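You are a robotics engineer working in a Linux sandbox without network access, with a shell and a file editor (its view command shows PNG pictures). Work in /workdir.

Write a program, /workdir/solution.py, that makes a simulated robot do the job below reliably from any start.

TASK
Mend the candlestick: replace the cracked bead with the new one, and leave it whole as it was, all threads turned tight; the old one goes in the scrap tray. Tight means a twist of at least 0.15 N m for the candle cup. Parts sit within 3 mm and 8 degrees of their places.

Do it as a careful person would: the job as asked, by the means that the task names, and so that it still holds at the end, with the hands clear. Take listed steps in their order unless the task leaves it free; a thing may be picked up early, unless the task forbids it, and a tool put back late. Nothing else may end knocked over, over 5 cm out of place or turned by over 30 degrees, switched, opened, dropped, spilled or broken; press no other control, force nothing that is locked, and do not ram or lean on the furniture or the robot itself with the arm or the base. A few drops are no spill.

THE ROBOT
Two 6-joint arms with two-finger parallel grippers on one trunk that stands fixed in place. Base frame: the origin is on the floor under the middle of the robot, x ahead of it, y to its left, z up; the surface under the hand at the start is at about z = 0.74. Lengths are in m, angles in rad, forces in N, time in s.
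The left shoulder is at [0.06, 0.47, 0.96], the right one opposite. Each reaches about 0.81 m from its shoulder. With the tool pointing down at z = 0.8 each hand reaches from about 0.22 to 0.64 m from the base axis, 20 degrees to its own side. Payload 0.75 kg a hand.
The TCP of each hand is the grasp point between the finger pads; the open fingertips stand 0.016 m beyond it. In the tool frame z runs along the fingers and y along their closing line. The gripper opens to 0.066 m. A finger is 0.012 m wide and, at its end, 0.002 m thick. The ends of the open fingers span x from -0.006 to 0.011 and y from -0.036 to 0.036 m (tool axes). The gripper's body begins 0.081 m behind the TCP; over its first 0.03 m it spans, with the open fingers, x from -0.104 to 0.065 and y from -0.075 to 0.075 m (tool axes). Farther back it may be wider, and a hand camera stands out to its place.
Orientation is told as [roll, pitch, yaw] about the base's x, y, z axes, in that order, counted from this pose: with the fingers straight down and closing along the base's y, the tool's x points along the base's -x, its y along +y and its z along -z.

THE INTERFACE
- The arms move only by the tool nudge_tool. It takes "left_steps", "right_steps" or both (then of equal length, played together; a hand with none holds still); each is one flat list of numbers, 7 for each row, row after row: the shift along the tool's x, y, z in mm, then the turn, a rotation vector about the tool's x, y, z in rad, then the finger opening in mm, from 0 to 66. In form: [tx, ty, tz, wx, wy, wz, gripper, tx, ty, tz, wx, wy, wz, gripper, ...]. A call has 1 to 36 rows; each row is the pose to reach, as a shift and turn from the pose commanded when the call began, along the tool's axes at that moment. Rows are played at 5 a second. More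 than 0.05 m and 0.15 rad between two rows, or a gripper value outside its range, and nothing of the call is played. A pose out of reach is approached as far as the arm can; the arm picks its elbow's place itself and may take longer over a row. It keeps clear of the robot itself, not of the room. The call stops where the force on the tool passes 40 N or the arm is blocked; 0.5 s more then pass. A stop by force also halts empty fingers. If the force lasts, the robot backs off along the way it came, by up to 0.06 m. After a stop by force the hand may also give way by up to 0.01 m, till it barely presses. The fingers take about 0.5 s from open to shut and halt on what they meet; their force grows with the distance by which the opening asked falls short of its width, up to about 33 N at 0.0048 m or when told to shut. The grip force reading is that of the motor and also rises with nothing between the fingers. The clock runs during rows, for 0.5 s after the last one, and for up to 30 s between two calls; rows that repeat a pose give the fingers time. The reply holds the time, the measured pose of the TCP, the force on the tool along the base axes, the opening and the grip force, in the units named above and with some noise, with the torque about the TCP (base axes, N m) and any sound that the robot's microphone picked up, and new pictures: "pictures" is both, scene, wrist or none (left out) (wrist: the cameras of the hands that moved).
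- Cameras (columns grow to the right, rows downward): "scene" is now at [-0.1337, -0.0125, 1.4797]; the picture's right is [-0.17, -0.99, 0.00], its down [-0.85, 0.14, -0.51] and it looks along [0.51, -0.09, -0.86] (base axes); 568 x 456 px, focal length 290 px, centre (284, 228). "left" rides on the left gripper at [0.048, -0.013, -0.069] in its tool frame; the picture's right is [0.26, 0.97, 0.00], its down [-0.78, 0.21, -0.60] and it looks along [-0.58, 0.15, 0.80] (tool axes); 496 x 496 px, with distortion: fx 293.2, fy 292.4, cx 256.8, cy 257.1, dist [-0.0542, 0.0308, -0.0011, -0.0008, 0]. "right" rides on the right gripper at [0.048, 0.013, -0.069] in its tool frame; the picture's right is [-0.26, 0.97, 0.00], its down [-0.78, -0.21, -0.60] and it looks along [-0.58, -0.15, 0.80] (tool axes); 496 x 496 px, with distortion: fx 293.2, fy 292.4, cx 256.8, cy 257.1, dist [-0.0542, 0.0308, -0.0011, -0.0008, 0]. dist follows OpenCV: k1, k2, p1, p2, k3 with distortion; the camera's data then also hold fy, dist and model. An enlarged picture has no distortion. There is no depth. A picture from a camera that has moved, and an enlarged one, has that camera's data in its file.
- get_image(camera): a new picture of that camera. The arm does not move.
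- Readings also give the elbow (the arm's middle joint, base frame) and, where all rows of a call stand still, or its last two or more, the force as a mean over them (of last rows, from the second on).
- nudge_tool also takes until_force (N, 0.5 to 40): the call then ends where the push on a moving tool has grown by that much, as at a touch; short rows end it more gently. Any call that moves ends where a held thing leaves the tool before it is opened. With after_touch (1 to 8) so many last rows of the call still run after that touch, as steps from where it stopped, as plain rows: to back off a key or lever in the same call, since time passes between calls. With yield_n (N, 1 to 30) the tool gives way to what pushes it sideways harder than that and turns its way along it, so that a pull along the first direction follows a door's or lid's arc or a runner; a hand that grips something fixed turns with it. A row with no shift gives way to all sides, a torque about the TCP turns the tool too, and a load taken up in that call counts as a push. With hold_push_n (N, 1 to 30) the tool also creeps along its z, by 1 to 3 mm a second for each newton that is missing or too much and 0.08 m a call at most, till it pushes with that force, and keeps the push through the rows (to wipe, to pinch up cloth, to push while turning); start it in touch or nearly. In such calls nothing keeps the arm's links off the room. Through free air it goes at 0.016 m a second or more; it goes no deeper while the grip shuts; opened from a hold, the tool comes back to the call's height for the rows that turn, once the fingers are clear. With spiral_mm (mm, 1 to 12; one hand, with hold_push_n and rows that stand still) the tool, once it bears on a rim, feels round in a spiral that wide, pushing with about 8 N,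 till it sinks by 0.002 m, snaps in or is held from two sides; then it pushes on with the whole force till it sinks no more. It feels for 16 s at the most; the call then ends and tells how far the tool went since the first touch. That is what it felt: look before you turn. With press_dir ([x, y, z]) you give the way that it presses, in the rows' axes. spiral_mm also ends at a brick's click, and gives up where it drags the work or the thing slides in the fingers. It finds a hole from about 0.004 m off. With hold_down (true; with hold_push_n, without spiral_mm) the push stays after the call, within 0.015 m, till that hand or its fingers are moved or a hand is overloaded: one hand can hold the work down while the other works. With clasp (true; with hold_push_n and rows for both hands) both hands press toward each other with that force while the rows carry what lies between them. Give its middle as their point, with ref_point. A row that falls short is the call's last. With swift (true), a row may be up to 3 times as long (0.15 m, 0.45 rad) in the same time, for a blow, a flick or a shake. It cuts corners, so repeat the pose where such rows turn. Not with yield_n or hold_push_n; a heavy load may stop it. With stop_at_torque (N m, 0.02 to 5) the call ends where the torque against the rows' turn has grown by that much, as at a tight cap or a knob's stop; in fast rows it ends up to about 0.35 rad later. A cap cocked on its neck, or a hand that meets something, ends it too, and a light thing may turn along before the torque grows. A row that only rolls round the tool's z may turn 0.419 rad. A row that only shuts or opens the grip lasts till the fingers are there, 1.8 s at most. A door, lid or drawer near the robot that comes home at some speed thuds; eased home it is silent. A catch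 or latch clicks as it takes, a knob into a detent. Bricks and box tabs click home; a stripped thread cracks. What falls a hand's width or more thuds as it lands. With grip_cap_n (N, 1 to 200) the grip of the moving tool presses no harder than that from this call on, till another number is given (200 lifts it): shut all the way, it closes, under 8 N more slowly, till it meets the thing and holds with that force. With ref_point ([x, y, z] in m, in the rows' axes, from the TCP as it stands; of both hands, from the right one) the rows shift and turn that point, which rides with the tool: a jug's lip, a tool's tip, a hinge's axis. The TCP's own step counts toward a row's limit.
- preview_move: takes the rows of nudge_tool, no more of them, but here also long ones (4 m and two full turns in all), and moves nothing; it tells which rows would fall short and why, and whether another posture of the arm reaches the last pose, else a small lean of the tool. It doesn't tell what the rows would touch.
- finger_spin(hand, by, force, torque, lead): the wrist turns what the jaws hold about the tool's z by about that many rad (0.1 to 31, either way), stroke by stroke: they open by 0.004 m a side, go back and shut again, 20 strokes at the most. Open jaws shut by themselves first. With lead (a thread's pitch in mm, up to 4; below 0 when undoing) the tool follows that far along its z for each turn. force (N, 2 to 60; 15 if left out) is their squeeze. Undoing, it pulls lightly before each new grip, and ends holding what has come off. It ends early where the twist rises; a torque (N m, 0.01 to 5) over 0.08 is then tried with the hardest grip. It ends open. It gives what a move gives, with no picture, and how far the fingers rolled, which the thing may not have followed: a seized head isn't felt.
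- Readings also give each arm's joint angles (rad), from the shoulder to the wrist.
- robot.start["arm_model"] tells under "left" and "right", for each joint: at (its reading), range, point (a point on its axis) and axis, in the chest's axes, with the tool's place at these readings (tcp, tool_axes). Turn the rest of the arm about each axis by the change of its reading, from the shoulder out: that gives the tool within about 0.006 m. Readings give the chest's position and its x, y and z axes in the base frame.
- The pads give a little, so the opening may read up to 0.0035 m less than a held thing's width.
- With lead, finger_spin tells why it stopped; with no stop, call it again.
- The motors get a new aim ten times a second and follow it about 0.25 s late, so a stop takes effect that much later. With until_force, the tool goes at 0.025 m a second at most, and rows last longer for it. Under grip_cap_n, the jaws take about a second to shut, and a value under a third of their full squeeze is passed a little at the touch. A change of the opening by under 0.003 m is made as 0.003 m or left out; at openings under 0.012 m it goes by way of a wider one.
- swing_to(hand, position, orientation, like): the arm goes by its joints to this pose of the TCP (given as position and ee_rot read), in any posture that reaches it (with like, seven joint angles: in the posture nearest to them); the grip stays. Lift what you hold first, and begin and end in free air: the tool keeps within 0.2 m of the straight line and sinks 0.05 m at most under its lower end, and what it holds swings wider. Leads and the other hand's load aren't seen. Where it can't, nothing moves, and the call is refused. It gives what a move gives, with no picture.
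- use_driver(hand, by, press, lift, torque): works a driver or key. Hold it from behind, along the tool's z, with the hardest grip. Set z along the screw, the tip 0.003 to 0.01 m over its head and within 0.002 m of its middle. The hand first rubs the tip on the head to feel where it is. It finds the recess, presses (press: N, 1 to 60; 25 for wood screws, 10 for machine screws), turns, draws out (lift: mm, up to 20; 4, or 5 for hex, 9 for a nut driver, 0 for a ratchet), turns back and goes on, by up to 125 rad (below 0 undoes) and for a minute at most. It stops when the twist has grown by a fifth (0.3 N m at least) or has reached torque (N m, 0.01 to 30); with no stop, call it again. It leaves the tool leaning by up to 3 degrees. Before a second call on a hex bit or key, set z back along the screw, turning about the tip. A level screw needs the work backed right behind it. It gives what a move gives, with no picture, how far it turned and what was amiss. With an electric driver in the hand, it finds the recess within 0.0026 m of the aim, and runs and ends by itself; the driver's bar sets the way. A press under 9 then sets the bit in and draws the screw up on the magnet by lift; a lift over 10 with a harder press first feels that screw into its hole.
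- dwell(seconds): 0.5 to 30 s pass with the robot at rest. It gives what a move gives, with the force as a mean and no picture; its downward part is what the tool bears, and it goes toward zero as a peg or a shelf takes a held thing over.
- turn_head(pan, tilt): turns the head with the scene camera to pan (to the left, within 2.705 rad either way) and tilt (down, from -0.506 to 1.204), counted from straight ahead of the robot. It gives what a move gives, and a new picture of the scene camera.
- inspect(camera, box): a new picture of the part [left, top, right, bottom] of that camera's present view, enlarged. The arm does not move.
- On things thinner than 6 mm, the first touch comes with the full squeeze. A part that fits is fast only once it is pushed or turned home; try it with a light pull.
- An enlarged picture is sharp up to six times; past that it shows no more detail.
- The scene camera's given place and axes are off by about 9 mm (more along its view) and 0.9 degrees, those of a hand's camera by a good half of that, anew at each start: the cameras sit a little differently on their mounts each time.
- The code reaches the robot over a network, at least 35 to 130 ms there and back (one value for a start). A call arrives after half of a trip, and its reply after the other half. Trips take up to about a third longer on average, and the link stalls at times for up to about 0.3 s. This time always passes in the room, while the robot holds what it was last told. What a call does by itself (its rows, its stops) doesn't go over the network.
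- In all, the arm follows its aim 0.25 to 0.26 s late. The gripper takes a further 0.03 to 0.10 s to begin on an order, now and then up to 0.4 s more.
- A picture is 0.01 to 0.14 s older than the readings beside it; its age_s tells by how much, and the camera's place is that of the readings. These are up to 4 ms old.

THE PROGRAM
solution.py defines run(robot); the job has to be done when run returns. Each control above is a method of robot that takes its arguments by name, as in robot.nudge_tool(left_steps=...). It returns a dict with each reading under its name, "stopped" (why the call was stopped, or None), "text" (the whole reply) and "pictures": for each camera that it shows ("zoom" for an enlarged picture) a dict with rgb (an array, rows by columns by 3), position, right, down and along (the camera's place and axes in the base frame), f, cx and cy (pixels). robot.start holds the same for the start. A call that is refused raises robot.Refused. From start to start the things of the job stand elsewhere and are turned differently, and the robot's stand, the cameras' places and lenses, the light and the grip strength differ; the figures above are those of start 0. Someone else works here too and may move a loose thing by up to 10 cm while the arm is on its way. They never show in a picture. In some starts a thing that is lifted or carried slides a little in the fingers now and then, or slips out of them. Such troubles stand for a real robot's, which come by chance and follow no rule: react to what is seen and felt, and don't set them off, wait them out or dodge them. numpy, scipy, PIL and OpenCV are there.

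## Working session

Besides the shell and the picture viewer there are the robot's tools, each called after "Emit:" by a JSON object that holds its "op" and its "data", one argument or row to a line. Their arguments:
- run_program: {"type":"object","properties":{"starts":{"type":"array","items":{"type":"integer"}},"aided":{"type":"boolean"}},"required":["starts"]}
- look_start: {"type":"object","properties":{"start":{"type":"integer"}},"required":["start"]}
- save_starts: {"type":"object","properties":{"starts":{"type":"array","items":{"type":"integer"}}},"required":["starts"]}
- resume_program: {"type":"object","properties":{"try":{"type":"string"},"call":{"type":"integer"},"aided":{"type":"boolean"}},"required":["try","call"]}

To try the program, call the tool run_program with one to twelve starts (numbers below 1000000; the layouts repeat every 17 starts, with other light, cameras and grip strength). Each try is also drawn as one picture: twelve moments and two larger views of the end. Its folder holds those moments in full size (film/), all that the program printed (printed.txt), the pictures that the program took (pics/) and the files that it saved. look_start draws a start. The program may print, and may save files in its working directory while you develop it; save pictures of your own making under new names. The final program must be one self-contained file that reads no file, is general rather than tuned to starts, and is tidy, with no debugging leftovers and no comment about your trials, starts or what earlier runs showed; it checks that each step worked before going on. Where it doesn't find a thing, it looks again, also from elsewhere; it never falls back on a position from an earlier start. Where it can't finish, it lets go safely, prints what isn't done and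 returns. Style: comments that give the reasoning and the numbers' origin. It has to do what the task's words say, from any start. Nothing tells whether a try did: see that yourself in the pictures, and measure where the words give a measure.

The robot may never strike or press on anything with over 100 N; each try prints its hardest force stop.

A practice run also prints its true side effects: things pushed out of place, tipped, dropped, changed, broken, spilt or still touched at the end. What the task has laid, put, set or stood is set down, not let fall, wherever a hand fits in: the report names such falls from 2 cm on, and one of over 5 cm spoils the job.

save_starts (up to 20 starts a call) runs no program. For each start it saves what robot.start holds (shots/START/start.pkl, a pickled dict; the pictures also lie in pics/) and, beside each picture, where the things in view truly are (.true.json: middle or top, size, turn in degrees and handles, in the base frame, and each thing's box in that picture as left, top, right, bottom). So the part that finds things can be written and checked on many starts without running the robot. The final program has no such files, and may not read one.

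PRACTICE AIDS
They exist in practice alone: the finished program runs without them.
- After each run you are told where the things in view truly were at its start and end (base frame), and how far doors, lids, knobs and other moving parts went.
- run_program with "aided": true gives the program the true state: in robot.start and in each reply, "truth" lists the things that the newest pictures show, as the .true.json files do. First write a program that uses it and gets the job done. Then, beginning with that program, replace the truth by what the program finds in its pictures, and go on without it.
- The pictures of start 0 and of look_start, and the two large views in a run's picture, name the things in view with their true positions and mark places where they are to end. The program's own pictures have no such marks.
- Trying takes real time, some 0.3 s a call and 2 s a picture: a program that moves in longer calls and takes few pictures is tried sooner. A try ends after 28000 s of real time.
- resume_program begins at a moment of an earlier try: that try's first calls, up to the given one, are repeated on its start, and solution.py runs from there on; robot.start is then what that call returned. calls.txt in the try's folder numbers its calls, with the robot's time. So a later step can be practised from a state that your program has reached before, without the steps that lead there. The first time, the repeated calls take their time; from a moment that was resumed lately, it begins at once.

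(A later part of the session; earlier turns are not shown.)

```bash
cd /workdir; sed -n 1,330p src/h_job.py
```

```text
PITCH = 0.001           # of the cup's thread, which is four turns long
CUP_FREE = 0.106        # the cup's underside when it rests on top of its thread
CUP_GRIP = 0.032        # the TCP above that underside while the cup is turned
CARRY_FORCE, SPIN_FORCE, FULL_FORCE = 15, 10, 200
TIGHT = 0.18            # N m: the 0.15 that is asked for, and the noise of the reading


class Job:
    """The steps of the repair."""

    def __init__(self, robot):
        self.link, self.bench = Link(robot), Bench()
        self.right, self.left = Hand(self.link, "right"), Hand(self.link, "left")
        self.busy = None        # the hand that is over the board
        self.way_back = []      # for the hand that holds the foot
        self.lean = self.sweep = self.pace = 0.0        # of the strokes that turn the cup
        self.looks = self.misses = 0
        self.tight = False

    # Looking about

    def overview(self):
        """An enlarged picture of the board from the head camera, or None. The hands have to be aside."""
        bench = self.bench
        view = self.link.picture("scene")
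        board = board_in(view) if bench.board is None else bench.board
        if board is None:
            return None
        self.link.balance("scene", view, board)
        corners = view.project(apply(board, [[x, y, 0] for x in (-0.2, 0.2) for y in (-0.33, 0.33)]))
        view = self.link.picture("scene", np.clip([corners.min(0), corners.max(0)], 0, view.rgb.shape[1::-1]).ravel())
        board = fit_board(view, board, free=bench.board is None)
        if board is None:
            return None
        if bench.board is None:
            bench.board = board
        return view

    def survey(self):
        """Find board, tray and new bead. The board's pose as seen here is the frame for all that follows."""
        bench = self.bench
        for hand in (self.left, self.right):
            hand.swing(hand.aside)
            hand.grip(48)
        for pan, tilt_down in ((-0.05, 0.85), (-0.3, 0.95), (0.3, 0.95), (0.0, 0.65)):
            self.link.call("turn_head", pan=pan, tilt=tilt_down)
            view = self.overview()
            if view is not None:
                bench.tray = tray_in(view, bench.board[:3, 3], 0.33)
                if bench.tray is not None:
                    break
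        else:
            raise Trouble("the board with the scrap tray isn't to be seen")
        bench.foot = upright(bench.board[:3, 3])
        for part in bench.parts:
            part.pose = upright(bench.on_axis(part.seat))
        bench.new_bead.lose(bench.board[:3, 3])
        self.note(bench.new_bead, bench.spot(view, bench.new_bead, bench.board[:3, 3], 0.33, [UPRIGHT]))

    def note(self, part, pose):
        """Record where a part was seen resting, if it was."""
        if pose is not None:
            part.pose = pose
            part.place = TRAY if self.bench.tray_floor().across(part.middle()) < 0 else LOOSE
        return pose is not None

    def look(self, hand):
        """A picture from the hand. Loose parts that someone has moved are followed as far as it shows them."""
        bench, view = self.bench, hand.look(self.bench.board)
        if hand.part is not None:
            hand.part.pose = hand.pose() @ hand.held
        for part in bench.parts:
            part.seen = False
            if part.place in (LOOSE, TRAY) and view.shows(part.middle(), 100):
                part.seen = any(self.note(part, bench.spot(view, part, part.middle(), radius, [part.pose[:3, :3]]))
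                                for radius in (0.008, 0.11))
        return view

    def use(self, hand):
        """Only one hand works over the board at a time; the other waits aside."""
        if self.busy not in (None, hand):
            self.withdraw(self.busy)
        self.busy = hand

    def withdraw(self, hand):
        for _ in range(3):
            with contextlib.suppress(Setback):
                return self.bench.travel(hand, hand.aside)
            self.recover(hand)
        raise Trouble(f"the {hand.side} hand doesn't get out of the way")

    def view_of(self, hand, point, twist, lean, height):
        """A picture of the point from the nearest free pose at this height, or None if there is none."""
        yaw = hand.heading(point) + twist
        for back in np.arange(0.06, 0.4, 0.02):
            goal = tool_pose(np.r_[point[:2], BOARD_TOP + height] - back * turn(yaw * UP)[:, 0], yaw, lean)
            if hand.strain(goal) < 0.3 and self.bench.crowding(goal, hand.opening) == 0:
                self.use(hand)
                with contextlib.suppress(Setback):
                    self.bench.travel(hand, goal)
                    return hand.look(self.bench.board)
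                self.recover(hand)
                break
        return None

    def sides(self):
        """Three twists to look from, each time in another order: a view that misleads isn't taken again and again."""
        self.looks += 1
        return np.roll([0.0, 0.8, -0.8], 1 - self.looks)

    def calibrate(self, hand):
        """Look at the ring from several sides, until the hand's true pose is known."""
        seen = 0
        for twist, lean, height in ((0, 0, 0.24), (0.7, 0, 0.21), (-0.7, 0, 0.21), (0, 0.3, 0.19),
                                    (0.35, 0.15, 0.27), (-0.35, 0.3, 0.23), (1.0, 0.3, 0.2), (-1.0, 0.15, 0.25)):
            view = self.view_of(hand, self.bench.foot[:3, 3], twist, lean, height)
            seen += view is not None and view.sees_board
            if seen >= 4 and hand.fingers_seen:
                return
        raise Trouble(f"the {hand.side} hand's camera doesn't make out the board and its fingers")

    def search(self, part):
        """Look for a lost part: where it was, with the head camera, then along the board with the hands."""
        bench, last = self.bench, part.last

        def found(view, point, radius):
            if view is None:
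                return False
            if bench.is_next_for_rod(part) and view.shows(bench.on_axis(part.seat), -20):
                pose = bench.see_on_rod(view, part, [part.seat] + [0.104, CUP_FREE] * (part is bench.cup))
                if pose is not None:
                    part.place, part.pose, part.doubtful = ROD, pose, False
                    return True
            self.note(part, bench.spot(view, part, point, radius, part.attitudes))
            part.doubtful |= part.place != LOST and tilt(part.pose) > 0
            return part.place != LOST

        if found(self.view_of(self.busy or self.right, last, self.sides()[0], 0.0, 0.17), last, 0.15):
            return
        self.use(None)
        if found(self.overview(), bench.board[:3, 3], 0.4):
            return
        for hand, y in ((self.right, -0.1), (self.right, -0.25), (self.left, 0.05), (self.left, 0.2)):
            for x, twist in ((-0.1, 0.8), (0.1, -0.8)):
                point = apply(bench.board, [x, y, 0])
                if found(self.view_of(hand, point, twist, 0.0, 0.2), point, 0.2):
                    return
        if not part.mirages:
            raise Trouble(f"the {part.name} isn't to be found")
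        part.mirages = []
        raise Setback("it is nowhere else, so it may be where it seemed to be after all")

    def examine(self, part):
        """Look closely how a part rests, till two pictures agree on its place, and which of its ends is up."""
        bench = self.bench
        hands = sorted((self.right, self.left), key=lambda hand: np.linalg.norm(hand.chain.shoulder - part.middle()))
        for hand, twist in itertools.product(hands, self.sides()):
            before = part.middle()
            view = self.view_of(hand, before, twist, 0.0, 0.15)
            if view is not None and view.shows(before, -40):
                close = hand.enlarge(view, before, 0.08)
                if not self.note(part, bench.spot(close, part, before, 0.03, part.attitudes)):
                    self.note(part, bench.spot(view, part, before, 0.11, part.attitudes))   # it may have rolled on
                elif np.linalg.norm(part.middle() - before) < 0.005:
                    break
        else:
            part.place = LOST
            part.mirages.append(part.middle())
            raise Setback("it isn't where it seemed to be")
        if part in (bench.pan, bench.collar, bench.new_bead) and abs(part.pose[2, 2]) > 0.7:
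            part.tell_ends_apart(close, hand.enlarge(view, part.middle(), 1.5 * part.shape.radius))
        part.doubtful, part.mirages = False, []

    # Moving one part

    def bring(self, part, place):
        """Get a part to its place, whatever happens to it on the way."""
        setbacks = 0
        while part.place != place or (part.doubtful and place != ROD) or (part.fallen and place == TRAY):
            try:
                if part.place == LOST:
                    self.search(part)
                elif part.place == HELD:
                    self.put(self.busy, part, place)
                elif part.doubtful:
                    self.examine(part)
                else:
                    grasp = self.plan(part, place)
                    if grasp is not None:
                        self.pick(*grasp, part)
                    elif part.place == place:       # it has fallen into a corner of the tray, where it belongs
                        return
                    else:
                        raise Trouble(f"no hand gets at the {part.name}")
            except Setback as setback:
                setbacks += 1
                self.recover(self.busy)
                if setbacks >= 15:
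                    raise Trouble(f"the {part.name} doesn't get {place}: {setback}")

    def recover(self, hand):
        """After a setback: see whether the hand still holds its part, and get it into free air."""
        if hand is None:
            return
        part = hand.part
        if part is not None and not self.holds(hand, part):
            part.lose((hand.pose() @ hand.held)[:3, 3])
            part.doubtful, part.fallen, hand.part = True, True, None
            hand.opening = part.opening
        now = hand.pose()
        near_rod = np.linalg.norm((now[:3, 3] - self.bench.foot[:3, 3])[:2]) < 0.03
        with contextlib.suppress(Setback):
            hand.grip(hand.opening)
            for lift in np.arange(BOARD_TOP + (0.16 if near_rod else 0.07) - now[2, 3], 0.002, -0.005):
                if hand.route(hand.line([shifted(now, lift * UP)], 0.01)) is not None:
                    hand.move(shifted(now, lift * UP), stride=0.006, free=False)
                    break
        if not hand.aim_is_known:
            hand.swing(hand.aim)

    def holds(self, hand, part):
        """The pads give by up to 3.5 mm; a part that is taken askew is a little wider."""
        return part.width - 0.005 < hand.gap() < part.width + 0.005

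    def plan(self, part, place):
        """The hand, grasp and pose that get the part to its place with the least ado; None if no hand gets at it.

        A part that lies or stands on its head may be taken from below, for the other hand.
        """
        bench, slope, best = self.bench, tilt(part.pose), (np.inf, None)
        leans = (0.0, 0.1, 0.2, 0.3, 0.4, 0.5, 0.6, 0.75, -0.15, -0.3, -0.45, -0.6, -0.75)
        angles = [side * slope + lean for lean in leans for side in ((1, -1) if 0 < slope < np.pi else (1,))]
        # a shallow grip, just past its waist, is for where something low is in the fingertips' way
        for depth, (hand, bias), angle in itertools.product(
                (part.depth, 0.004), ((self.right, 0.0), (self.left, 0.3)),
                sorted(angles, key=lambda angle: STEEPEST < abs(wrapped(angle)) < FROM_BELOW)):
            held, cost = part.grasp(angle, depth), bias + 3 * (depth < part.depth)
            more, tool = bench.stance(hand, part, held, part.pose, best[0] - cost)
            if tool is not None:
                if self.is_for_other_hand(part, held):
                    more += 7 + 4 * max(0.0, 2.1 - abs(wrapped(angle)))
                else:
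                    more += bench.next_stop(hand, part, held, place, best[0] - cost - more)[0]
                if cost + more < best[0]:
                    best = (cost + more, (hand, held, tool))
        return best[1]

    def is_for_other_hand(self, part, held):
        """Whether a part is held from below, and has to be turned over. In the tray, any way up will do."""
        return np.pi - tilt(held) > FROM_BELOW and part is not self.bench.old_bead

    def sight(self, hand, part):
        """Look at a part between or below the fingers. Returns how far it is from where it was thought to be."""
        before = part.middle()
        view = self.look(hand)
        if part.place == ROD:
            self.bench.see_foot(view)
            height = part.pose[2, 3] - BOARD_TOP
            pose = self.bench.see_on_rod(view, part, [height, height - 0.002, height + 0.002])
            part.seen = pose is not None
            if part.seen:
                part.pose = pose
        if not part.seen:
            part.lose(before)
            raise Setback("it isn't where it was")
        if np.linalg.norm(part.middle() - before) > 0.006:
            raise Setback("it has been moved")
        return part.middle() - before

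    def pick(self, hand, held, tool, part):
        bench = self.bench
        part.picks += 1
        if part.picks > 25:
            raise Trouble(f"the {part.name} has been taken up too often in vain")
        self.use(hand)
        hand.opening = part.opening
        rise = bench.rise(part, part.pose) * UP
        bench.travel(hand, shifted(tool, rise))
        tool = shifted(tool, self.sight(hand, part))
        hand.settle(shifted(tool, rise), 0.0015, 0.004)
        hand.settle(tool, 0.0008, 0.001, stride=0.008)
        tool = shifted(tool, self.sight(hand, part))
        across, up, _ = hand.miss(tool)
        if across > 0.0015 or abs(up) > 0.0015:
            hand.settle(tool, 0.0008, 0.001)
        self.close_on(hand, part, tool @ held)
        if not self.holds(hand, part):
            raise Setback("the fingers have missed it")
        part.doubtful = part is bench.new_bead and abs(part.pose[2, 2]) < 0.7   # which end is up shows once it stands
        hand.move(shifted(hand.pose(), rise), stride=0.005, free=False)

    def close_on(self, hand, part, pose):
        """Shut the fingers on a part at this pose. They draw it into their middle."""
        hand.part, part.place, hand.held = part, HELD, inverse(hand.pose()) @ pose
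        hand.grip(0, CARRY_FORCE)
        hand.held = inverse(hand.pose()) @ pose
        hand.held[1, 3] -= part.shape.middle(hand.held)[1]

    def see_held(self, hand):
        """Look how the part sits in the fingers now: it may have slid between the pads, or been knocked askew."""
        part, view = hand.part, self.look(hand)
        if not self.holds(hand, part):
            raise Setback("it has slipped out")
        sighting, best = Sighting(view, view.mount, part.shape), (REAL, hand.held)
        for swivel in (0.0, 0.15, -0.15, 0.3, -0.3, 0.5, -0.5, 0.75, -0.75):
            pose = part.shape.posed(turn([0, swivel, 0]) @ hand.held[:3, :3], part.shape.middle(hand.held))
            _, pose = sighting.slide(pose, np.eye(3)[[0, 2]], 0.01)
            merit, pose = sighting.refine(pose, [0.002, 0.001, 0.002] + ([0.03, 0.06] if swivel else [0.002] * 2))
            # a part seldom swivels, and the fit's own scatter is 0.07 rad: only a much better fit counts
            if not swivel or apart(pose, hand.held)[1] > 0.1:
                best = max(best, (merit - 0.25 * bool(swivel), pose), key=lambda fit: fit[0])
        part.doubtful |= apart(best[1], hand.held)[1] > 0.2
        hand.held = best[1]
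        return view

    def put(self, hand, part, place):
        self.see_held(hand)
        if self.is_for_other_hand(part, hand.held):
            return self.hand_over(hand, part)
        _, stop, tool = self.bench.next_stop(hand, part, hand.held, place)
        if tool is None:
            raise Trouble(f"there is no room to put the {part.name} down")
        (self.thread if stop == ROD else self.set_down)(hand, part, tool @ hand.held)

    def hand_over(self, giver, part):
        """Pass a part that is held from below to the other hand, which takes it from its top."""
        bench, taker = self.bench, self.left if giver is self.right else self.right
        poses = bench.meeting(giver, taker, part)
```

```bash
cd /workdir; sed -n 330,640p src/h_job.py; cat src/i_run.py
```

```text
        poses = bench.meeting(giver, taker, part)
        if poses is None:
            raise Trouble(f"the {part.name} doesn't get the right way up")
        held = inverse(poses[1]) @ poses[0] @ giver.held
        bench.travel(giver, poses[0])
        self.see_held(giver)
        pose = giver.pose() @ giver.held
        bench.keep_off(giver)
        try:
            taker.opening = part.opening
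            bench.travel(taker, pose @ inverse(held) @ STAND_OFF)
            # so far from their usual postures the arms disagree by up to a centimetre: the taker's own eye decides
            for distance, doubt in ((0.03, 0.016), (0.018, 0.004), (0.0, 0.003), (0.0, 0.003)):
                pose = self.see_offered(taker, part, pose, doubt)
                taker.settle(pose @ inverse(held) @ upright([0, 0, -distance]), 0.001, 0.001, stride=0.006)
            self.close_on(taker, part, pose)
            if self.holds(taker, part):
                self.busy, part.doubtful, part.flips = taker, True, part.flips + 1
        finally:
            empty = taker if self.busy is giver else giver
            empty.part = None
            with contextlib.suppress(Setback):
                empty.grip(part.opening)
                empty.move(empty.pose() @ STAND_OFF, stride=0.01)
            bench.keep_off(self.busy)
            self.withdraw(empty)
            bench.other_hand = []
        if self.busy is giver:
            raise Setback("the other hand has missed it")

    def see_offered(self, hand, part, pose, doubt):
        """The pose of a part that the other hand holds out, and that is within doubt of this pose."""
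        view = hand.look(self.bench.board)
        sighting = Sighting(view, view.pose, part.shape)
        matches = [sighting.slide(pose @ upright(share * doubt * UP), pose[:3, :2].T, doubt) for share in (0, -0.5, 0.5)]
        merit, pose = max((sighting.refine(pose, [0.002, 0.002, doubt / 2, 6 * doubt, 6 * doubt]) for _, pose in matches),
                          key=lambda fit: fit[0])
        if merit < 0.9 * REAL:      # a finger hides some of it
            raise Setback("the other hand doesn't see it")
        return pose

    def let_go(self, hand, part, goal):
        """Open the fingers, and rise to see that the part stands at its goal."""
        part.pose, hand.part = shifted(goal, (hand.pose() @ hand.held - goal)[:3, 3] * [1, 1, 0]), None
        hand.grip(part.opening)
        hand.move(shifted(hand.pose(), self.bench.rise(part, goal) * UP), stride=0.01)
        if not part.doubtful:
            self.sight(hand, part)

    def set_down(self, hand, part, goal):
        bench = self.bench
        bench.travel(hand, shifted(goal, bench.rise(part, goal) * UP) @ inverse(hand.held))
        view = self.see_held(hand)
        if bench.tray_floor().across(goal[:3, 3]) < 0:
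            tray = tray_in(view, bench.tray[:3, 3], 0.11)
            if tray is not None and apart(tray, bench.tray)[0] > 0.015:
                bench.tray = tray
                raise Setback("the tray has been moved")
        if min(block.across(goal[:3, 3]) for block in bench.blocks()) < part.shape.radius + 0.008:
            raise Setback("something has been put on its spot")
        hand.settle(shifted(goal, 0.005 * UP) @ inverse(hand.held), 0.002, 0.0015, stride=0.008)
        self.see_held(hand)
        # the soft arm ends a small way down about 1.5 mm short
        hand.move(shifted(goal, -0.0015 * UP) @ inverse(hand.held), stride=0.002, free=False)
        self.note(part, goal)
        part.fallen, part.doubtful = False, part.doubtful or tilt(goal) > 0.1
        self.let_go(hand, part, goal)

    def thread(self, hand, part, goal):
        """Lower a part over the rod. Its chamfered hole catches the rod's tip from 2.5 mm off."""
        bench = self.bench
        seat = CUP_FREE if part is bench.cup else part.seat

        def tool(height):
            return frame(goal[:3, :3], bench.on_axis(height)) @ inverse(hand.held)

        bench.travel(hand, tool(ROD_TIP + 0.012))
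        bench.see_foot(self.see_held(hand))
        hand.settle(tool(ROD_TIP + 0.004), 0.0005, 0.0015, stride=0.004)
        # the soft arm may end a way down 4 mm short; a part that is caught on the tip stays farther up
        for height, stride, slack in ((max(seat - 0.001, ROD_TIP - 0.01), 0.002, 0.006), (seat - 0.0015, 0.004, 0.004)):
            hand.move(tool(height), stride=stride, free=False)
            self.see_held(hand)
            pose = hand.pose() @ hand.held
            off = pose[:3, 3] - bench.on_axis(max(height, seat))
            if off[2] > slack or np.hypot(off[0], off[1]) > 0.003 or tilt(pose) > 0.15:
                self.misses += 1
                part.doubtful |= self.misses % 2 == 0       # then it is stood down and taken anew
                raise Setback("it doesn't go down over the rod")
        part.place, part.doubtful = ROD, False
        self.let_go(hand, part, upright(bench.on_axis(seat)))

    # The cup's thread

    def at_foot(self, work, newtons):
        """Have the right hand work on the cup while the left steadies the foot. Returns whether it got done."""
        try:
            self.steady_foot(newtons)
            return work()
        except Setback:
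            if self.busy is self.right:
                self.right.opening = self.bench.cup.opening
            self.recover(self.busy)
            return False
        finally:
            self.release_foot()

    def steady_foot(self, newtons):
        """Press the shut left fingertips on the foot's dome: loose, the foot would turn at 0.12 N m."""
        bench, hand = self.bench, self.left
        self.use(hand)

        def tips_at(radius, height, twist, roll):
            # far over and on its side, the gripper leaves the cup free for the other hand
            yaw = hand.heading(bench.foot[:3, 3]) + twist
            slant = tool_pose(bench.on_axis(height) - radius * turn(yaw * UP)[:, 0], yaw, 0.85)
            return slant @ turned(roll * UP) @ upright([-PAD_MIDDLE, 0, -FINGERTIP])

        def way_in(twist, roll):
            return [tips_at(radius, height, twist, roll) for radius, height in ((0.09, 0.12), (0.06, 0.06), (0.034, 0.02))]

        def cost(twist, roll):
            poses = way_in(twist, roll)
            return max(hand.strain(pose) for pose in poses) + max(bench.crowding(pose, 0) for pose in poses) \
                + 0.1 * abs(twist - 0.7) + 0.1 * (twist * roll < 0)

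        side = min(itertools.product((0.3, 0.5, 0.7, 0.9, -0.3, -0.5, -0.7, -0.9), (np.pi / 2, -np.pi / 2)),
                   key=lambda side: cost(*side))
        if cost(*side) == np.inf:
            raise Trouble("the left hand doesn't get at the foot")
        hand.opening = 0
        bench.travel(hand, way_in(*side)[0])
        self.way_back = way_in(*side)[1::-1]
        hand.move(way_in(*side)[1])
        bench.see_foot(hand.look(bench.board))
        hand.settle(way_in(*side)[2], 0.001, 0.002)
        bench.see_foot(hand.look(bench.board))
        # the dome is 13 mm high there, as the fingertips feel it
        hand.move(tips_at(0.034, 0.009, *side), stride=0.002, free=False)
        hand.press(tips_at(0.034, 0.009, *side), newtons)
        self.busy = None
        bench.keep_off(hand)

    def release_foot(self):
        if self.way_back:
            self.use(self.left)
            self.bench.other_hand, way, self.way_back = [], self.way_back, []
            self.left.move(*way, stride=0.01, free=False)
        self.left.opening = 48

    def plan_strokes(self):
        """The lean, and the turn to either side, that give the longest strokes round the cup.

        Where the arm doesn't reach the cup from straight above, it leans and sweeps a cone.
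        """
        hand, options = self.right, []
        for lean in (0.0, 0.1, 0.2, 0.3, 0.4):
            sweep = 0.0
            while sweep < 2.35 and all(hand.strain(self.at_cup(height, side * (sweep + 0.2), lean)) < 0.8
                                       for side in (-1, 1) for height in (0.102, 0.14)):
                sweep += 0.2
            options.append((sweep - 2 * lean, lean, sweep))
        _, self.lean, self.sweep = max(options)
        self.pace = 0.13 if self.lean else 0.33     # with no lean, only the wrist rolls
        if self.sweep < 0.3:
            raise Trouble("the right hand doesn't get round the cup")

    def at_cup(self, height, twist, lean=None):
        point = self.bench.on_axis(height + CUP_GRIP)
        return tool_pose(point, self.right.heading(point) + twist, self.lean if lean is None else lean)

    def cup_height(self):
        return self.bench.cup.pose[2, 3] - BOARD_TOP

    def reach_round_cup(self, way):
        """Bring the open right fingers over the cup, looking at it from the strokes' ends."""
        bench, hand = self.bench, self.right
        self.use(hand)
        hand.opening = bench.cup.opening
        self.plan_strokes()
        bench.travel(hand, self.at_cup(0.14, 0.0))
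        for side in (1, 0, -1):
            hand.move(self.at_cup(0.14, side * way * self.sweep), pace=self.pace)
            self.sight(hand, bench.cup)

    def grip_cup(self, twist, force):
        hand, cup = self.right, self.bench.cup
        if hand.pose()[2, 3] > BOARD_TOP + 0.12 + CUP_GRIP:
            hand.settle(self.at_cup(0.14, twist), 0.0015, 0.004, pace=self.pace)
        hand.settle(self.at_cup(self.cup_height(), twist), 0.0013, 0.002, pace=self.pace)
        hand.grip(0, force)
        if not self.holds(hand, cup):
            raise Setback("the fingers have missed the cup")

    def spin_cup(self, turns, force):
        """Turn the cup stroke by stroke; above 0 undoes it. The hand follows the thread's lead."""
        hand, cup = self.right, self.bench.cup
        way = np.sign(turns)
        for _ in range(int(np.ceil(abs(turns) * np.pi / self.sweep))):
            self.grip_cup(-way * self.sweep, force)
            height = np.clip(self.cup_height() + way * PITCH * self.sweep / np.pi, cup.seat - 0.0005, CUP_FREE)
            hand.move(self.at_cup(height - 0.0005, way * self.sweep), pace=self.pace, free=False)
            cup.pose = upright(self.bench.on_axis(height))
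            hand.grip(cup.opening)

    def leave_cup(self):
        """Rise from the cup, and see how high it stands."""
        hand = self.right
        hand.move(self.at_cup(0.14, hand.twist(hand.pose())), stride=0.01)
        self.sight(hand, self.bench.cup)

    def unscrew(self):
        """Turn the cup till it stands on top of its thread, where it rises no more."""
        self.reach_round_cup(1)
        for _ in range(3):
            before = self.cup_height()
            self.spin_cup(0.2, FULL_FORCE)
            self.spin_cup(max(CUP_FREE - self.cup_height(), 0) / PITCH + 0.6, 20)
            self.leave_cup()
            # heights are seen to about 0.3 mm
            if self.cup_height() > CUP_FREE - (0.0004 if self.cup_height() > before + 0.0004 else 0.0012):
                return True
        return False

    def wind_up(self):
        """Twist the cup in small steps with the full grip, and return the most that it has taken (N m).

        A step adds 0.1 N m at most. The wrist's own friction is 0.03 N m, and is taken off.
        """
        hand, torques = self.right, [0.0]
        self.grip_cup(min(self.sweep, 0.4), FULL_FORCE)
        step = turned(-0.02 * hand.pose()[:3, :3].T @ UP)
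        for steps in range(35):
            hand.play([hand.aim @ step])
            torques.append(-np.dot(hand.value("wrist_torque"), hand.reading()[:3, 2]) - 0.03)
            most = np.convolve(torques, [0.5, 0.5]).max()
            if most > TIGHT + 0.06 or (steps >= 8 and most < 0.08):
                break
        hand.grip(self.bench.cup.opening)
        return most

    def tighten(self):
        """Turn the cup down till it is tight, and see that it has come to its seat."""
        cup = self.bench.cup
        self.reach_round_cup(-1)
        # with a light grip the fingers slip as soon as the cup is down
        self.spin_cup(-max(self.cup_height() - cup.seat, 0) / PITCH - 1, SPIN_FORCE)
        for _ in range(4):
            if self.wind_up() > TIGHT:
                self.leave_cup()
                return self.cup_height() < cup.seat + 0.001
            self.spin_cup(-1, SPIN_FORCE)
        self.leave_cup()
        return False

    # The whole job

    def mend(self):
        bench, cup = self.bench, self.bench.cup
        self.survey()
        self.calibrate(self.right)
        self.calibrate(self.left)
        bench.new_bead.doubtful = True
        self.bring(bench.new_bead, LOOSE)       # nothing is taken apart before the new bead has been seen closely
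        for newtons in (8, 8, 11, 11, 14):
            if cup.place == LOST:
                self.search(cup)
            if cup.place != ROD or self.at_foot(self.unscrew, newtons):
                break
        else:
            raise Trouble("the cup doesn't come off its thread")
        for part in (cup, bench.pan, bench.collar):
            self.bring(part, LOOSE)
        self.bring(bench.old_bead, TRAY)
        for part in (bench.new_bead, bench.collar, bench.pan):
            self.bring(part, ROD)
        for newtons in (8, 8, 11, 11, 14):
            self.bring(cup, ROD)
            self.tight = self.at_foot(self.tighten, newtons)
            if self.tight:
                break
        else:
            raise Trouble("the cup doesn't get tight")
        self.bring(bench.old_bead, TRAY)
        self.use(None)

    def give_up(self):
        """Lay what is held on the board, any way up, and take the hands away, as far as that can be done."""
        def unload(hand):
            if hand is not None and hand.part is not None:
                tool = self.bench.next_stop(hand, hand.part, hand.held, LOOSE)[2]
                if tool is not None:
                    self.set_down(hand, hand.part, tool @ hand.held)

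        for step in (self.recover, unload, unload, lambda hand: self.release_foot(), lambda hand: self.use(None)):
            with contextlib.suppress(Trouble, Setback, self.link.robot.Refused):
                step(self.busy)

    def left_undone(self):
        bench = self.bench
        undone = [f"the {part.name} isn't {place}" for part, place in
                  [(bench.old_bead, TRAY)] + [(part, ROD) for part in (bench.new_bead, bench.collar, bench.pan, bench.cup)]
                  if part.place != place or part.pose is None]
        return undone + ["the cup isn't turned tight"] * (not self.tight)


def run(robot):
    job = Job(robot)
    try:
        job.mend()
        print("The candlestick is mended, and the cracked bead lies in the scrap tray.")
    except (Trouble, Setback, robot.Refused) as reason:
        job.give_up()
        print(f"Stopped, because {reason}. Not done: {'; '.join(job.left_undone()) or 'the last check'}.")
```

```bash
cd /workdir; cat src/g_bench.py
```

```text
ROD, LOOSE, TRAY, HELD, LOST = "on the rod", "on the bench", "in the tray", "held", "lost"
ROD_TIP = 0.113         # above the board
FINGERTIP = 0.016       # beyond the TCP
PAD_MIDDLE, PAD_HALF = 0.003, 0.0055        # the pads' middle line lies this far along the tool's x
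STAND_OFF = upright([0, 0, -0.07])          # where a hand waits before it takes a part from the other
STEEPEST = 0.86         # rad from the vertical: leaning farther, the gripper's body meets the board
FROM_BELOW = 1.75       # rad from a part's top: held so, it leaves 25 mm of room for the other gripper
UPRIGHT, INVERTED = np.eye(3), np.diag([-1.0, 1.0, -1.0])


class Part:
    """A part of the candlestick, and where it is."""

    def __init__(self, name, shape, width, seat, waist, depth):
        self.name, self.shape, self.width = name, shape, width
        self.seat = seat            # height of its underside above the board when it is on the rod
        self.waist = waist          # the fingers squeeze it this far above its underside,
        self.depth = depth          # and their tips reach this far past that point
        self.opening = min(66.0, 1000 * width + 15)
        self.place, self.pose = ROD, None       # its origin is in its underside, z along its axis
        self.seen = False           # in the newest picture
        self.doubtful = False       # it has fallen or sits askew: it wants a close look while it rests
        self.fallen = False         # since it was last set down
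        self.last = None            # where it was lost
        self.mirages = []           # where it then seemed to be, and wasn't
        self.picks = self.flips = 0
        self.top_face = None        # a bead's marbling, as first seen
        # how it may come to rest: on either end, propped on something, or on its side unless it is flat
        slopes = [(0.35, 6), (np.pi - 0.35, 6)] + ([] if shape.flat else [(np.pi / 2, 20)])
        self.attitudes = [UPRIGHT, INVERTED] + [turn(2 * np.pi * k / count * UP) @ turn([0, slope, 0])
                                                for slope, count in slopes for k in range(count)]

    def grasp(self, angle, depth):
        """Its pose in tool axes when the fingers come at this angle to its axis: 0 from its top, pi from below."""
        if abs(np.cos(angle)) > 0.6:    # it stands on one end, and the tips keep 2 mm off the floor
            room = self.waist if np.cos(angle) > 0 else self.shape.height - self.waist
            depth = min(depth, (room - 0.002 - PAD_HALF * abs(np.sin(angle))) / abs(np.cos(angle)))
        return inverse(tool_pose(self.waist * UP, 0.0, angle) @ upright([-PAD_MIDDLE, 0, depth - FINGERTIP]))

    def attitudes_for(self, held):
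        """The attitudes of rest in which a hand that holds it like this is nearest to the vertical."""
        slope = min(map(tilt, self.attitudes), key=lambda slope: abs(np.pi - tilt(held) - slope))
        return [R for R in self.attitudes if abs(tilt(R) - slope) < 0.01]

    def middle(self):
        return self.shape.middle(self.pose)

    def lose(self, point):
        self.place, self.last = LOST, point

    def tell_ends_apart(self, view, close):
        """Settle which end is up, by what the close picture shows of that end."""
        shape, sighting, poses = self.shape, Sighting(view, view.pose, self.shape), []
        for R in (self.pose[:3, :3], self.pose[:3, :3] @ INVERTED):
            _, pose = sighting.slide(shape.posed(R, self.middle()), np.eye(3)[:2], 0.004)
            poses.append(shape.posed(R, shape.middle(sighting.refine(pose, [0.001, 0.001, 0.0003, 0.002, 0.002])[1])))
        on_head, standing = sorted(poses, key=lambda pose: pose[2, 2])
        sighting = Sighting(close, close.pose, shape)
        if shape.telltale is None:
            # however it is turned, the same face correlates by over 0.85, and the other by under 0.6
            face = sighting.marbling(standing)
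            self.top_face = face if self.top_face is None else self.top_face
            stands = np.fft.irfft((face * self.top_face.conj()).sum(0)).max() > 0.7
        elif shape.telltale[1] > 0:
            stands = sighting.sharpness(standing) > 2
        else:
            stands = sighting.sharpness(on_head) < 2
        # collar and bead fit either way up, so they aren't turned over again and again
        self.pose = standing if stands or (self.flips >= 3 and shape is not PAN) else on_head


@functools.lru_cache
def gripper_points(opening):
    """Points on the skin of the gripper, in tool axes. Its body is a cross within the given bounds."""
    def box(*spans):
        grid = np.array(list(itertools.product(*[np.linspace(a, b, int((b - a) / 9) + 2) for a, b in spans])))
        return grid[(grid[..., None] == np.array(spans)).any((1, 2))]

    boxes = [box((-28, 28), (-75, 75), (-111, -81)),        # the fingers' rail
             box((-104, -28), (-25, 25), (-130, -81)),      # a bracket
             box((28, 68), (-28, 28), (-95, -62)),          # the camera
             box((-36, 36), (-36, 36), (-235, -111))]       # motor and wrist
    for back in range(0, 97, 6):    # a finger widens toward the body as its edges do in the pictures
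        finger = box((-2 - back / 3, 9 + back / 6), (back / 12, 2 + 0.42 * back), (16 - back, 16 - back))
        boxes += [(finger + [0, opening / 2, 0]) * [1, side, 1] for side in (-1, 1)]
    return np.unique(np.vstack(boxes), axis=0) / 1000


class Block:
    """Something in the way: an upright block with rounded corners, solid from its top down."""

    def __init__(self, pose, top, radius=0.0, half=(0.0, 0.0)):
        self.pose, self.top, self.radius, self.half = pose, top, radius, np.array(half)

    def across(self, points):
        """How far these points lie outside it, seen from above."""
        beyond = np.abs((points - self.pose[:3, 3]) @ self.pose[:3, :2]) - self.half
        return np.linalg.norm(np.maximum(beyond, 0), axis=-1) + np.minimum(beyond.max(-1), 0) - self.radius

    def gap(self, points):
        across, above = self.across(points), points[:, 2] - self.top
        return (np.hypot(np.maximum(across, 0), np.maximum(above, 0)) + np.minimum(np.maximum(across, above), 0)).min()


class Bench:
    """What stands where, as last seen, and how a hand gets about among it."""

    def __init__(self):
        self.board = self.tray = self.foot = None
        # widths as the fingers read them; seats as measured in pictures from the side
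        self.cup = Part("candle cup", CUP, 0.027, 0.102, 0.025, 0.008)
        self.pan = Part("drip pan", PAN, 0.056, 0.098, 0.0075, 0.006)
        self.collar = Part("upper collar", COLLAR, 0.0265, 0.089, 0.0045, 0.006)
        self.old_bead = Part("cracked bead", BEAD, 0.032, 0.063, 0.013, 0.009)
        self.new_bead = Part("new bead", BEAD, 0.032, 0.063, 0.013, 0.009)
        self.parts = [self.cup, self.pan, self.collar, self.old_bead, self.new_bead]
        self.other_hand = []        # blocks for a hand that stays in the way, holding the foot or a part

    def on_axis(self, height):
        return self.foot[:3, 3] + height * UP

    def is_next_for_rod(self, part):
        """Whether the rod carries just what goes under this part."""
        return sum(other.place == ROD for other in self.parts) == \
            len({other.seat for other in self.parts if other.seat < part.seat})

    def tray_floor(self):
        return Block(self.tray, BOARD_TOP + TRAY_FLOOR, half=TRAY_HALF)

    def floors(self):
        """The surfaces that things stand on, from the lowest up: table, board and the tray's floor."""
        return [Block(self.board, BOARD_TOP - BOARD_THICKNESS, half=(2.0, 2.0)),
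                Block(self.board, BOARD_TOP, half=BOARD_HALF), self.tray_floor()]

    def levels(self, point, within):
        """The heights at which something may rest within this distance of the point; the foot's dome is one."""
        heights = []
        for floor in self.floors() + [Block(self.foot, BOARD_TOP + 0.006, 0.038)]:
            outside = floor.across(point)
            if outside <= within:
                heights = [floor.top] + (heights if outside > -within else [])
        return heights

    def blocks(self, but=None):
        """Everything that stands on those surfaces, and the robot's own deck."""
        blocks = [Block(self.foot, BOARD_TOP + top, radius) for radius, top in
                  ((RING_RADIUS, 0.007), (0.03, 0.014), (0.014, 0.063), (0.003, ROD_TIP))]
        for part in self.parts:
            if part is not but and part.place in (ROD, LOOSE, TRAY):
                radius = np.hypot(part.shape.radius, np.sin(tilt(part.pose)) * part.shape.height / 2)
                top = part.middle()[2] + part.shape.below(np.pi - tilt(part.pose))
                blocks.append(Block(upright(part.middle()), top, radius))
        for x, y in ((1, 0), (-1, 0), (0, 1), (0, -1)):
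            wall = self.tray @ upright([x * TRAY_HALF[0], y * TRAY_HALF[1], 0])
            blocks.append(Block(wall, BOARD_TOP + TRAY_RIM, 0.003, TRAY_HALF * [abs(y), abs(x)]))
        blocks.append(Block(self.board @ upright([0.044, 0.141, 0]), BOARD_TOP + 0.01, 0.005))   # the board's steel pin
        blocks.append(Block(np.eye(4), 0.836, half=(0.18, 0.6)))
        return blocks + self.other_hand

    def crowding(self, tool, opening, part=None):
        """0 if the gripper has 2 cm to spare around it at this pose, and infinite if it touches something."""
        points = apply(tool, gripper_points(opening))
        gaps = np.array([block.gap(points) for block in self.blocks(but=part)])
        # the fingertips alone may graze the floor
        if gaps.min() < 0.0005 or min(floor.gap(points) for floor in self.floors()) < -0.002:
            return np.inf
        return (np.maximum(1 - gaps / 0.02, 0) ** 2).sum()

    def keep_off(self, hand):
        """Have all other moves keep off this hand, as it stands now."""
        points = apply(hand.pose(), gripper_points(round(1000 * hand.gap())))
        self.other_hand = [Block(upright(point), point[2], 0.01) for point in points[::40]]

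    def rise(self, part, pose):
        """How far the hand goes up from a part at this pose, so that either passes over the other or the rod."""
        if np.linalg.norm(pose[:3, 3] - self.on_axis(0.085)) < 0.03:
            return max(BOARD_TOP + ROD_TIP - pose[2, 3], part.shape.height - part.waist + part.depth) + 0.012
        return max(part.shape.height, TRAY_RIM) + 0.012

    def stance(self, hand, part, held, pose, limit=np.inf):
        """The best pose of the hand with the part at this pose, after its cost; None if none is under the limit.

        The part is round, so any side of it will do.
        """
        def awkwardness(tool):
            return 0.15 * abs(hand.twist(tool)) + np.pi - tilt(tool) + 2 * abs(tool[2, 1])

        best = (limit, None)
        for tool in sorted((pose @ turned(k * np.pi / 10 * UP) @ inverse(held) for k in range(20)), key=awkwardness):
            cost = awkwardness(tool) if np.pi - tilt(tool) < STEEPEST and abs(hand.twist(tool)) < 2.5 else np.inf
            if cost < best[0]:
                cost += self.crowding(tool, part.opening, part)
            if cost < best[0]:
                cost += hand.strain(shifted(tool, self.rise(part, pose) * UP))
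            if cost < best[0]:
                cost += hand.strain(tool)
            if cost < best[0]:
                best = (cost, tool)
        return best

    def parking(self, hand, part, held, attitude, limit):
        """The best pose of the hand for leaving the part on a free spot of the board, after its cost.

        Best are the spots on the robot's side of the rod, where the right hand reaches them well.
        """
        blocks, spots, best = self.blocks(but=part), [], (limit, None)
        bounds = BOARD_HALF - part.shape.radius - 0.012
        for x, y in itertools.product(*[np.arange(-bound, bound, 0.02) for bound in bounds]):
            point = apply(self.board, [x, y, 0])
            gaps = np.array([block.across(point) for block in blocks]) - part.shape.radius
            if gaps.min() > 0.015:
                far = np.hypot(x + 0.07, y + 0.12)
                spots.append((3 * far + (np.maximum(1 - gaps / 0.045, 0) ** 2).sum(), tuple(point)))
        for cost, point in sorted(spots):
            if cost < best[0]:
                more, tool = self.stance(hand, part, held, part.shape.resting(attitude, point), best[0] - cost)
                if tool is not None:
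                    best = (cost + more, tool)
        return best

    def next_stop(self, hand, part, held, place, limit=np.inf):
        """Where a part that is held like this goes on its way to this place: cost, place and the hand's pose.

        At best it is stood upright at its place, else on a free spot. Failing that it is left askew or
        lying, where the hands get at it better. The pose is None if nothing costs less than the limit.
        """
        angle, askew = np.pi - tilt(held), part.attitudes_for(held)[::2]
        for detour, stop, attitudes, allowed in (
                (0, ROD, [UPRIGHT], place == ROD and angle < 0.65 and not part.doubtful),
                (0, TRAY, [UPRIGHT], place == TRAY and angle < STEEPEST),
                (2, TRAY, askew, place == TRAY),
                (3 * (place != LOOSE), LOOSE, [UPRIGHT], angle < STEEPEST),
                (12, LOOSE, askew, True)):
            best = (limit - detour, None)
            for R in attitudes if allowed and best[0] > 0 else ():
                if stop == LOOSE:
                    option = self.parking(hand, part, held, R, best[0])
                else:
                    point = self.on_axis(part.seat) if stop == ROD else self.tray[:3, 3] + TRAY_FLOOR * UP
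                    option = self.stance(hand, part, held, part.shape.resting(R, point), best[0])
                best = best if option[1] is None else option
            if best[1] is not None:
                return best[0] + detour, stop, best[1]
        return np.inf, None, None

    def meeting(self, giver, taker, part):
        """The poses of two hands that pass a part in the air, low over the board; None if there are none.

        The taker comes from the part's top, with its fingers closing at right angles to the giver's.
        """
        best, side = (np.inf, None), np.sign(taker.chain.shoulder[1])
        places = itertools.product((0.14, 0.17, 0.2, 0.23), (0.33, 0.39, 0.45), (0.05, 0.0, -0.05))
        for (height, x, y), slope, roll in itertools.product(places, (0.0, 0.3, 0.6), np.arange(8) * np.pi / 4):
            pose = frame(turn([side * (slope - np.pi / 2), 0, 0]) @ turn(roll * UP), [x, y, BOARD_TOP + height])
            give, cost = pose @ inverse(giver.held), 5 * height
            if cost < best[0]:
                cost += self.crowding(give, part.opening)
            if cost < best[0]:
                cost += giver.strain(give)
            for cross in (np.pi / 2, -np.pi / 2) if cost < best[0] else ():
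                take = pose @ turned(cross * UP) @ inverse(part.grasp(0.0, part.depth))
                more = self.crowding(take, part.opening) + taker.strain(take) + taker.strain(take @ STAND_OFF)
                if cost + more < best[0]:
                    best = (cost + more, (give, take))
        return best[1]

    def travel(self, hand, goal):
        """Take the hand to this pose by the lowest way that keeps 15 mm from everything."""
        points = gripper_points(max(hand.opening, round(1000 * hand.gap())))
        if hand.part is not None:
            rims = [circle(hand.part.shape.radius, z, 16)[0] for z in (0.0, hand.part.shape.height)]
            points = np.vstack([points, apply(hand.held, np.vstack(rims))])
        blocks = self.blocks() + self.floors()

        def gaps(tool):
            moved = apply(tool, points)
            return np.array([block.gap(moved) for block in blocks])

        def raised(tool, height, pull):
            """Far out, the arm gains height only by drawing in."""
            lift = max(height - tool[2, 3], 0.0)
            return shifted(tool, lift * (UP - pull * turn(hand.heading(tool[:3, 3]) * UP)[:, 0]))

        start = hand.pose()
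        least = np.minimum(np.minimum(gaps(start), gaps(goal)) - 0.002, 0.015)
        for height in min(start[2, 3], goal[2, 3]) + np.arange(0, 0.26, 0.02):
            for pull in (0.0, 0.4, 0.8):
                corners = [raised(end, height, pull) for end in (start, goal) if end[2, 3] < height]
                route = hand.arcs(corners + [goal])
                if route is not None and all((gaps(hand.calibration.tool(q)) >= least).all() for q in route):
                    return hand.follow(route)
        raise Setback(f"the {hand.side} hand finds no free way")

    def spot(self, view, part, middle, radius, attitudes):
        """The pose of a part that rests within radius of middle in this picture, in one of these attitudes; or None."""
        shape, sighting, matches = part.shape, Sighting(view, view.pose, part.shape), []
        half = min(radius, shape.radius, 16 * sighting.pixel_size(middle))
        count = int(np.ceil((radius - half) / (2 * half)))
        square = np.array([[x, y, shape.height / 2] for x, y in itertools.product(np.linspace(-half, half, 7), repeat=2)])
        for x, y in itertools.product(2 * half * np.arange(-count, count + 1), repeat=2):
            for level in self.levels(middle + [x, y, 0], half + 0.005) if np.hypot(x, y) < radius + half else ():
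                point = np.array([middle[0] + x, middle[1] + y, level])
                if sighting.colour_share(point + square) > 0.1:
                    matches += [sighting.slide(shape.resting(R, point), np.eye(3)[:2], half) for R in attitudes]
        matches = [(score + sighting.stands_out(pose), pose) for score, pose in matches
                   if not self.mistaken(view, part, pose)]
        best = (REAL, None)
        for _, pose in sorted(matches, key=lambda match: -match[0])[:6 if len(attitudes) == 1 else 16]:
            if np.sin(tilt(pose)) < 0.01:
                merit, pose = sighting.refine(pose, [0.003, 0.003, 0.0005, 0.005, 0.005])
                pose = shape.posed(UPRIGHT if pose[2, 2] > 0 else INVERTED, shape.middle(pose))
                lowest = shape.middle(pose) - shape.height / 2 * UP
                merit *= min(abs(level - lowest[2]) for level in self.levels(lowest, 0.005)) < 0.003
            else:
                for _ in range(2):
                    merit, pose = sighting.refine(pose, [0.003, 0.003, 0.003, 0.15, 0.15])
                merit -= 0.1        # with its freedom to tilt, any fit does that much better
            # edges alone also fit on the shiny foot, where the colour goes on all round
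            merit += 0.6 * (sighting.stands_out(pose) - 0.4)
            if merit > best[0] and not self.mistaken(view, part, pose):
                best = (merit, pose)
        return best[1]

    def mistaken(self, view, part, pose):
        """Whether the part can't be at this pose, or something like it lies on the line of sight to it."""
        shape, middle, eye = part.shape, part.shape.middle(pose), view.pose[:3, 3]
        sight = unit(middle - eye)
        # a flat part may lie on the foot's dome, up to its stem; the others roll off
        on_foot = np.linalg.norm((middle - self.foot[:3, 3])[:2]) < (0.010 + 0.8 * shape.radius if shape.flat else 0.038)
        far_off = Block(self.board, BOARD_TOP, half=BOARD_HALF).across(middle) > 0.15       # the leaflet's drawings
        edge_on = shape.flat and abs(sight @ pose[:3, 2]) < 0.35                            # any label looks like that
        twins = [other.middle() for other in self.parts
                 if other is not part and other.shape is shape and other.place != LOST]
        twins += [self.on_axis(height) for like, height in ((self.collar, 0.0585), (self.cup, 0.039)) if part is like]
        return on_foot or far_off or edge_on or \
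            any(np.linalg.norm(np.cross(twin - eye, sight)) < 0.8 * shape.radius for twin in twins + part.mirages)

    def see_foot(self, view):
        """Update the foot's place within its ring. False if it isn't seen."""
        merit, pose = Sighting(view, view.pose, FOOT).refine(self.foot, [0.001, 0.001, 0.0003, 0.002, 0.002])
        if merit < REAL / 3:        # the pan and cup hide over half of its outline
            return False
        self.foot = upright(np.r_[pose[:2, 3], BOARD_TOP])
        return True

    def see_on_rod(self, view, part, heights):
        """The pose of a part that is on the rod at about one of these heights, or None."""
        sighting = Sighting(view, view.pose, part.shape)
        matches = [sighting.slide(upright(self.on_axis(height)), np.eye(3)[:2], 0.002) for height in heights]
        merit, pose = max((sighting.refine(pose, [0.001, 0.001, 0.001, 0.005, 0.005]) for _, pose in matches),
                          key=lambda fit: fit[0])
        return upright(pose[:3, 3]) if merit > REAL else None
```

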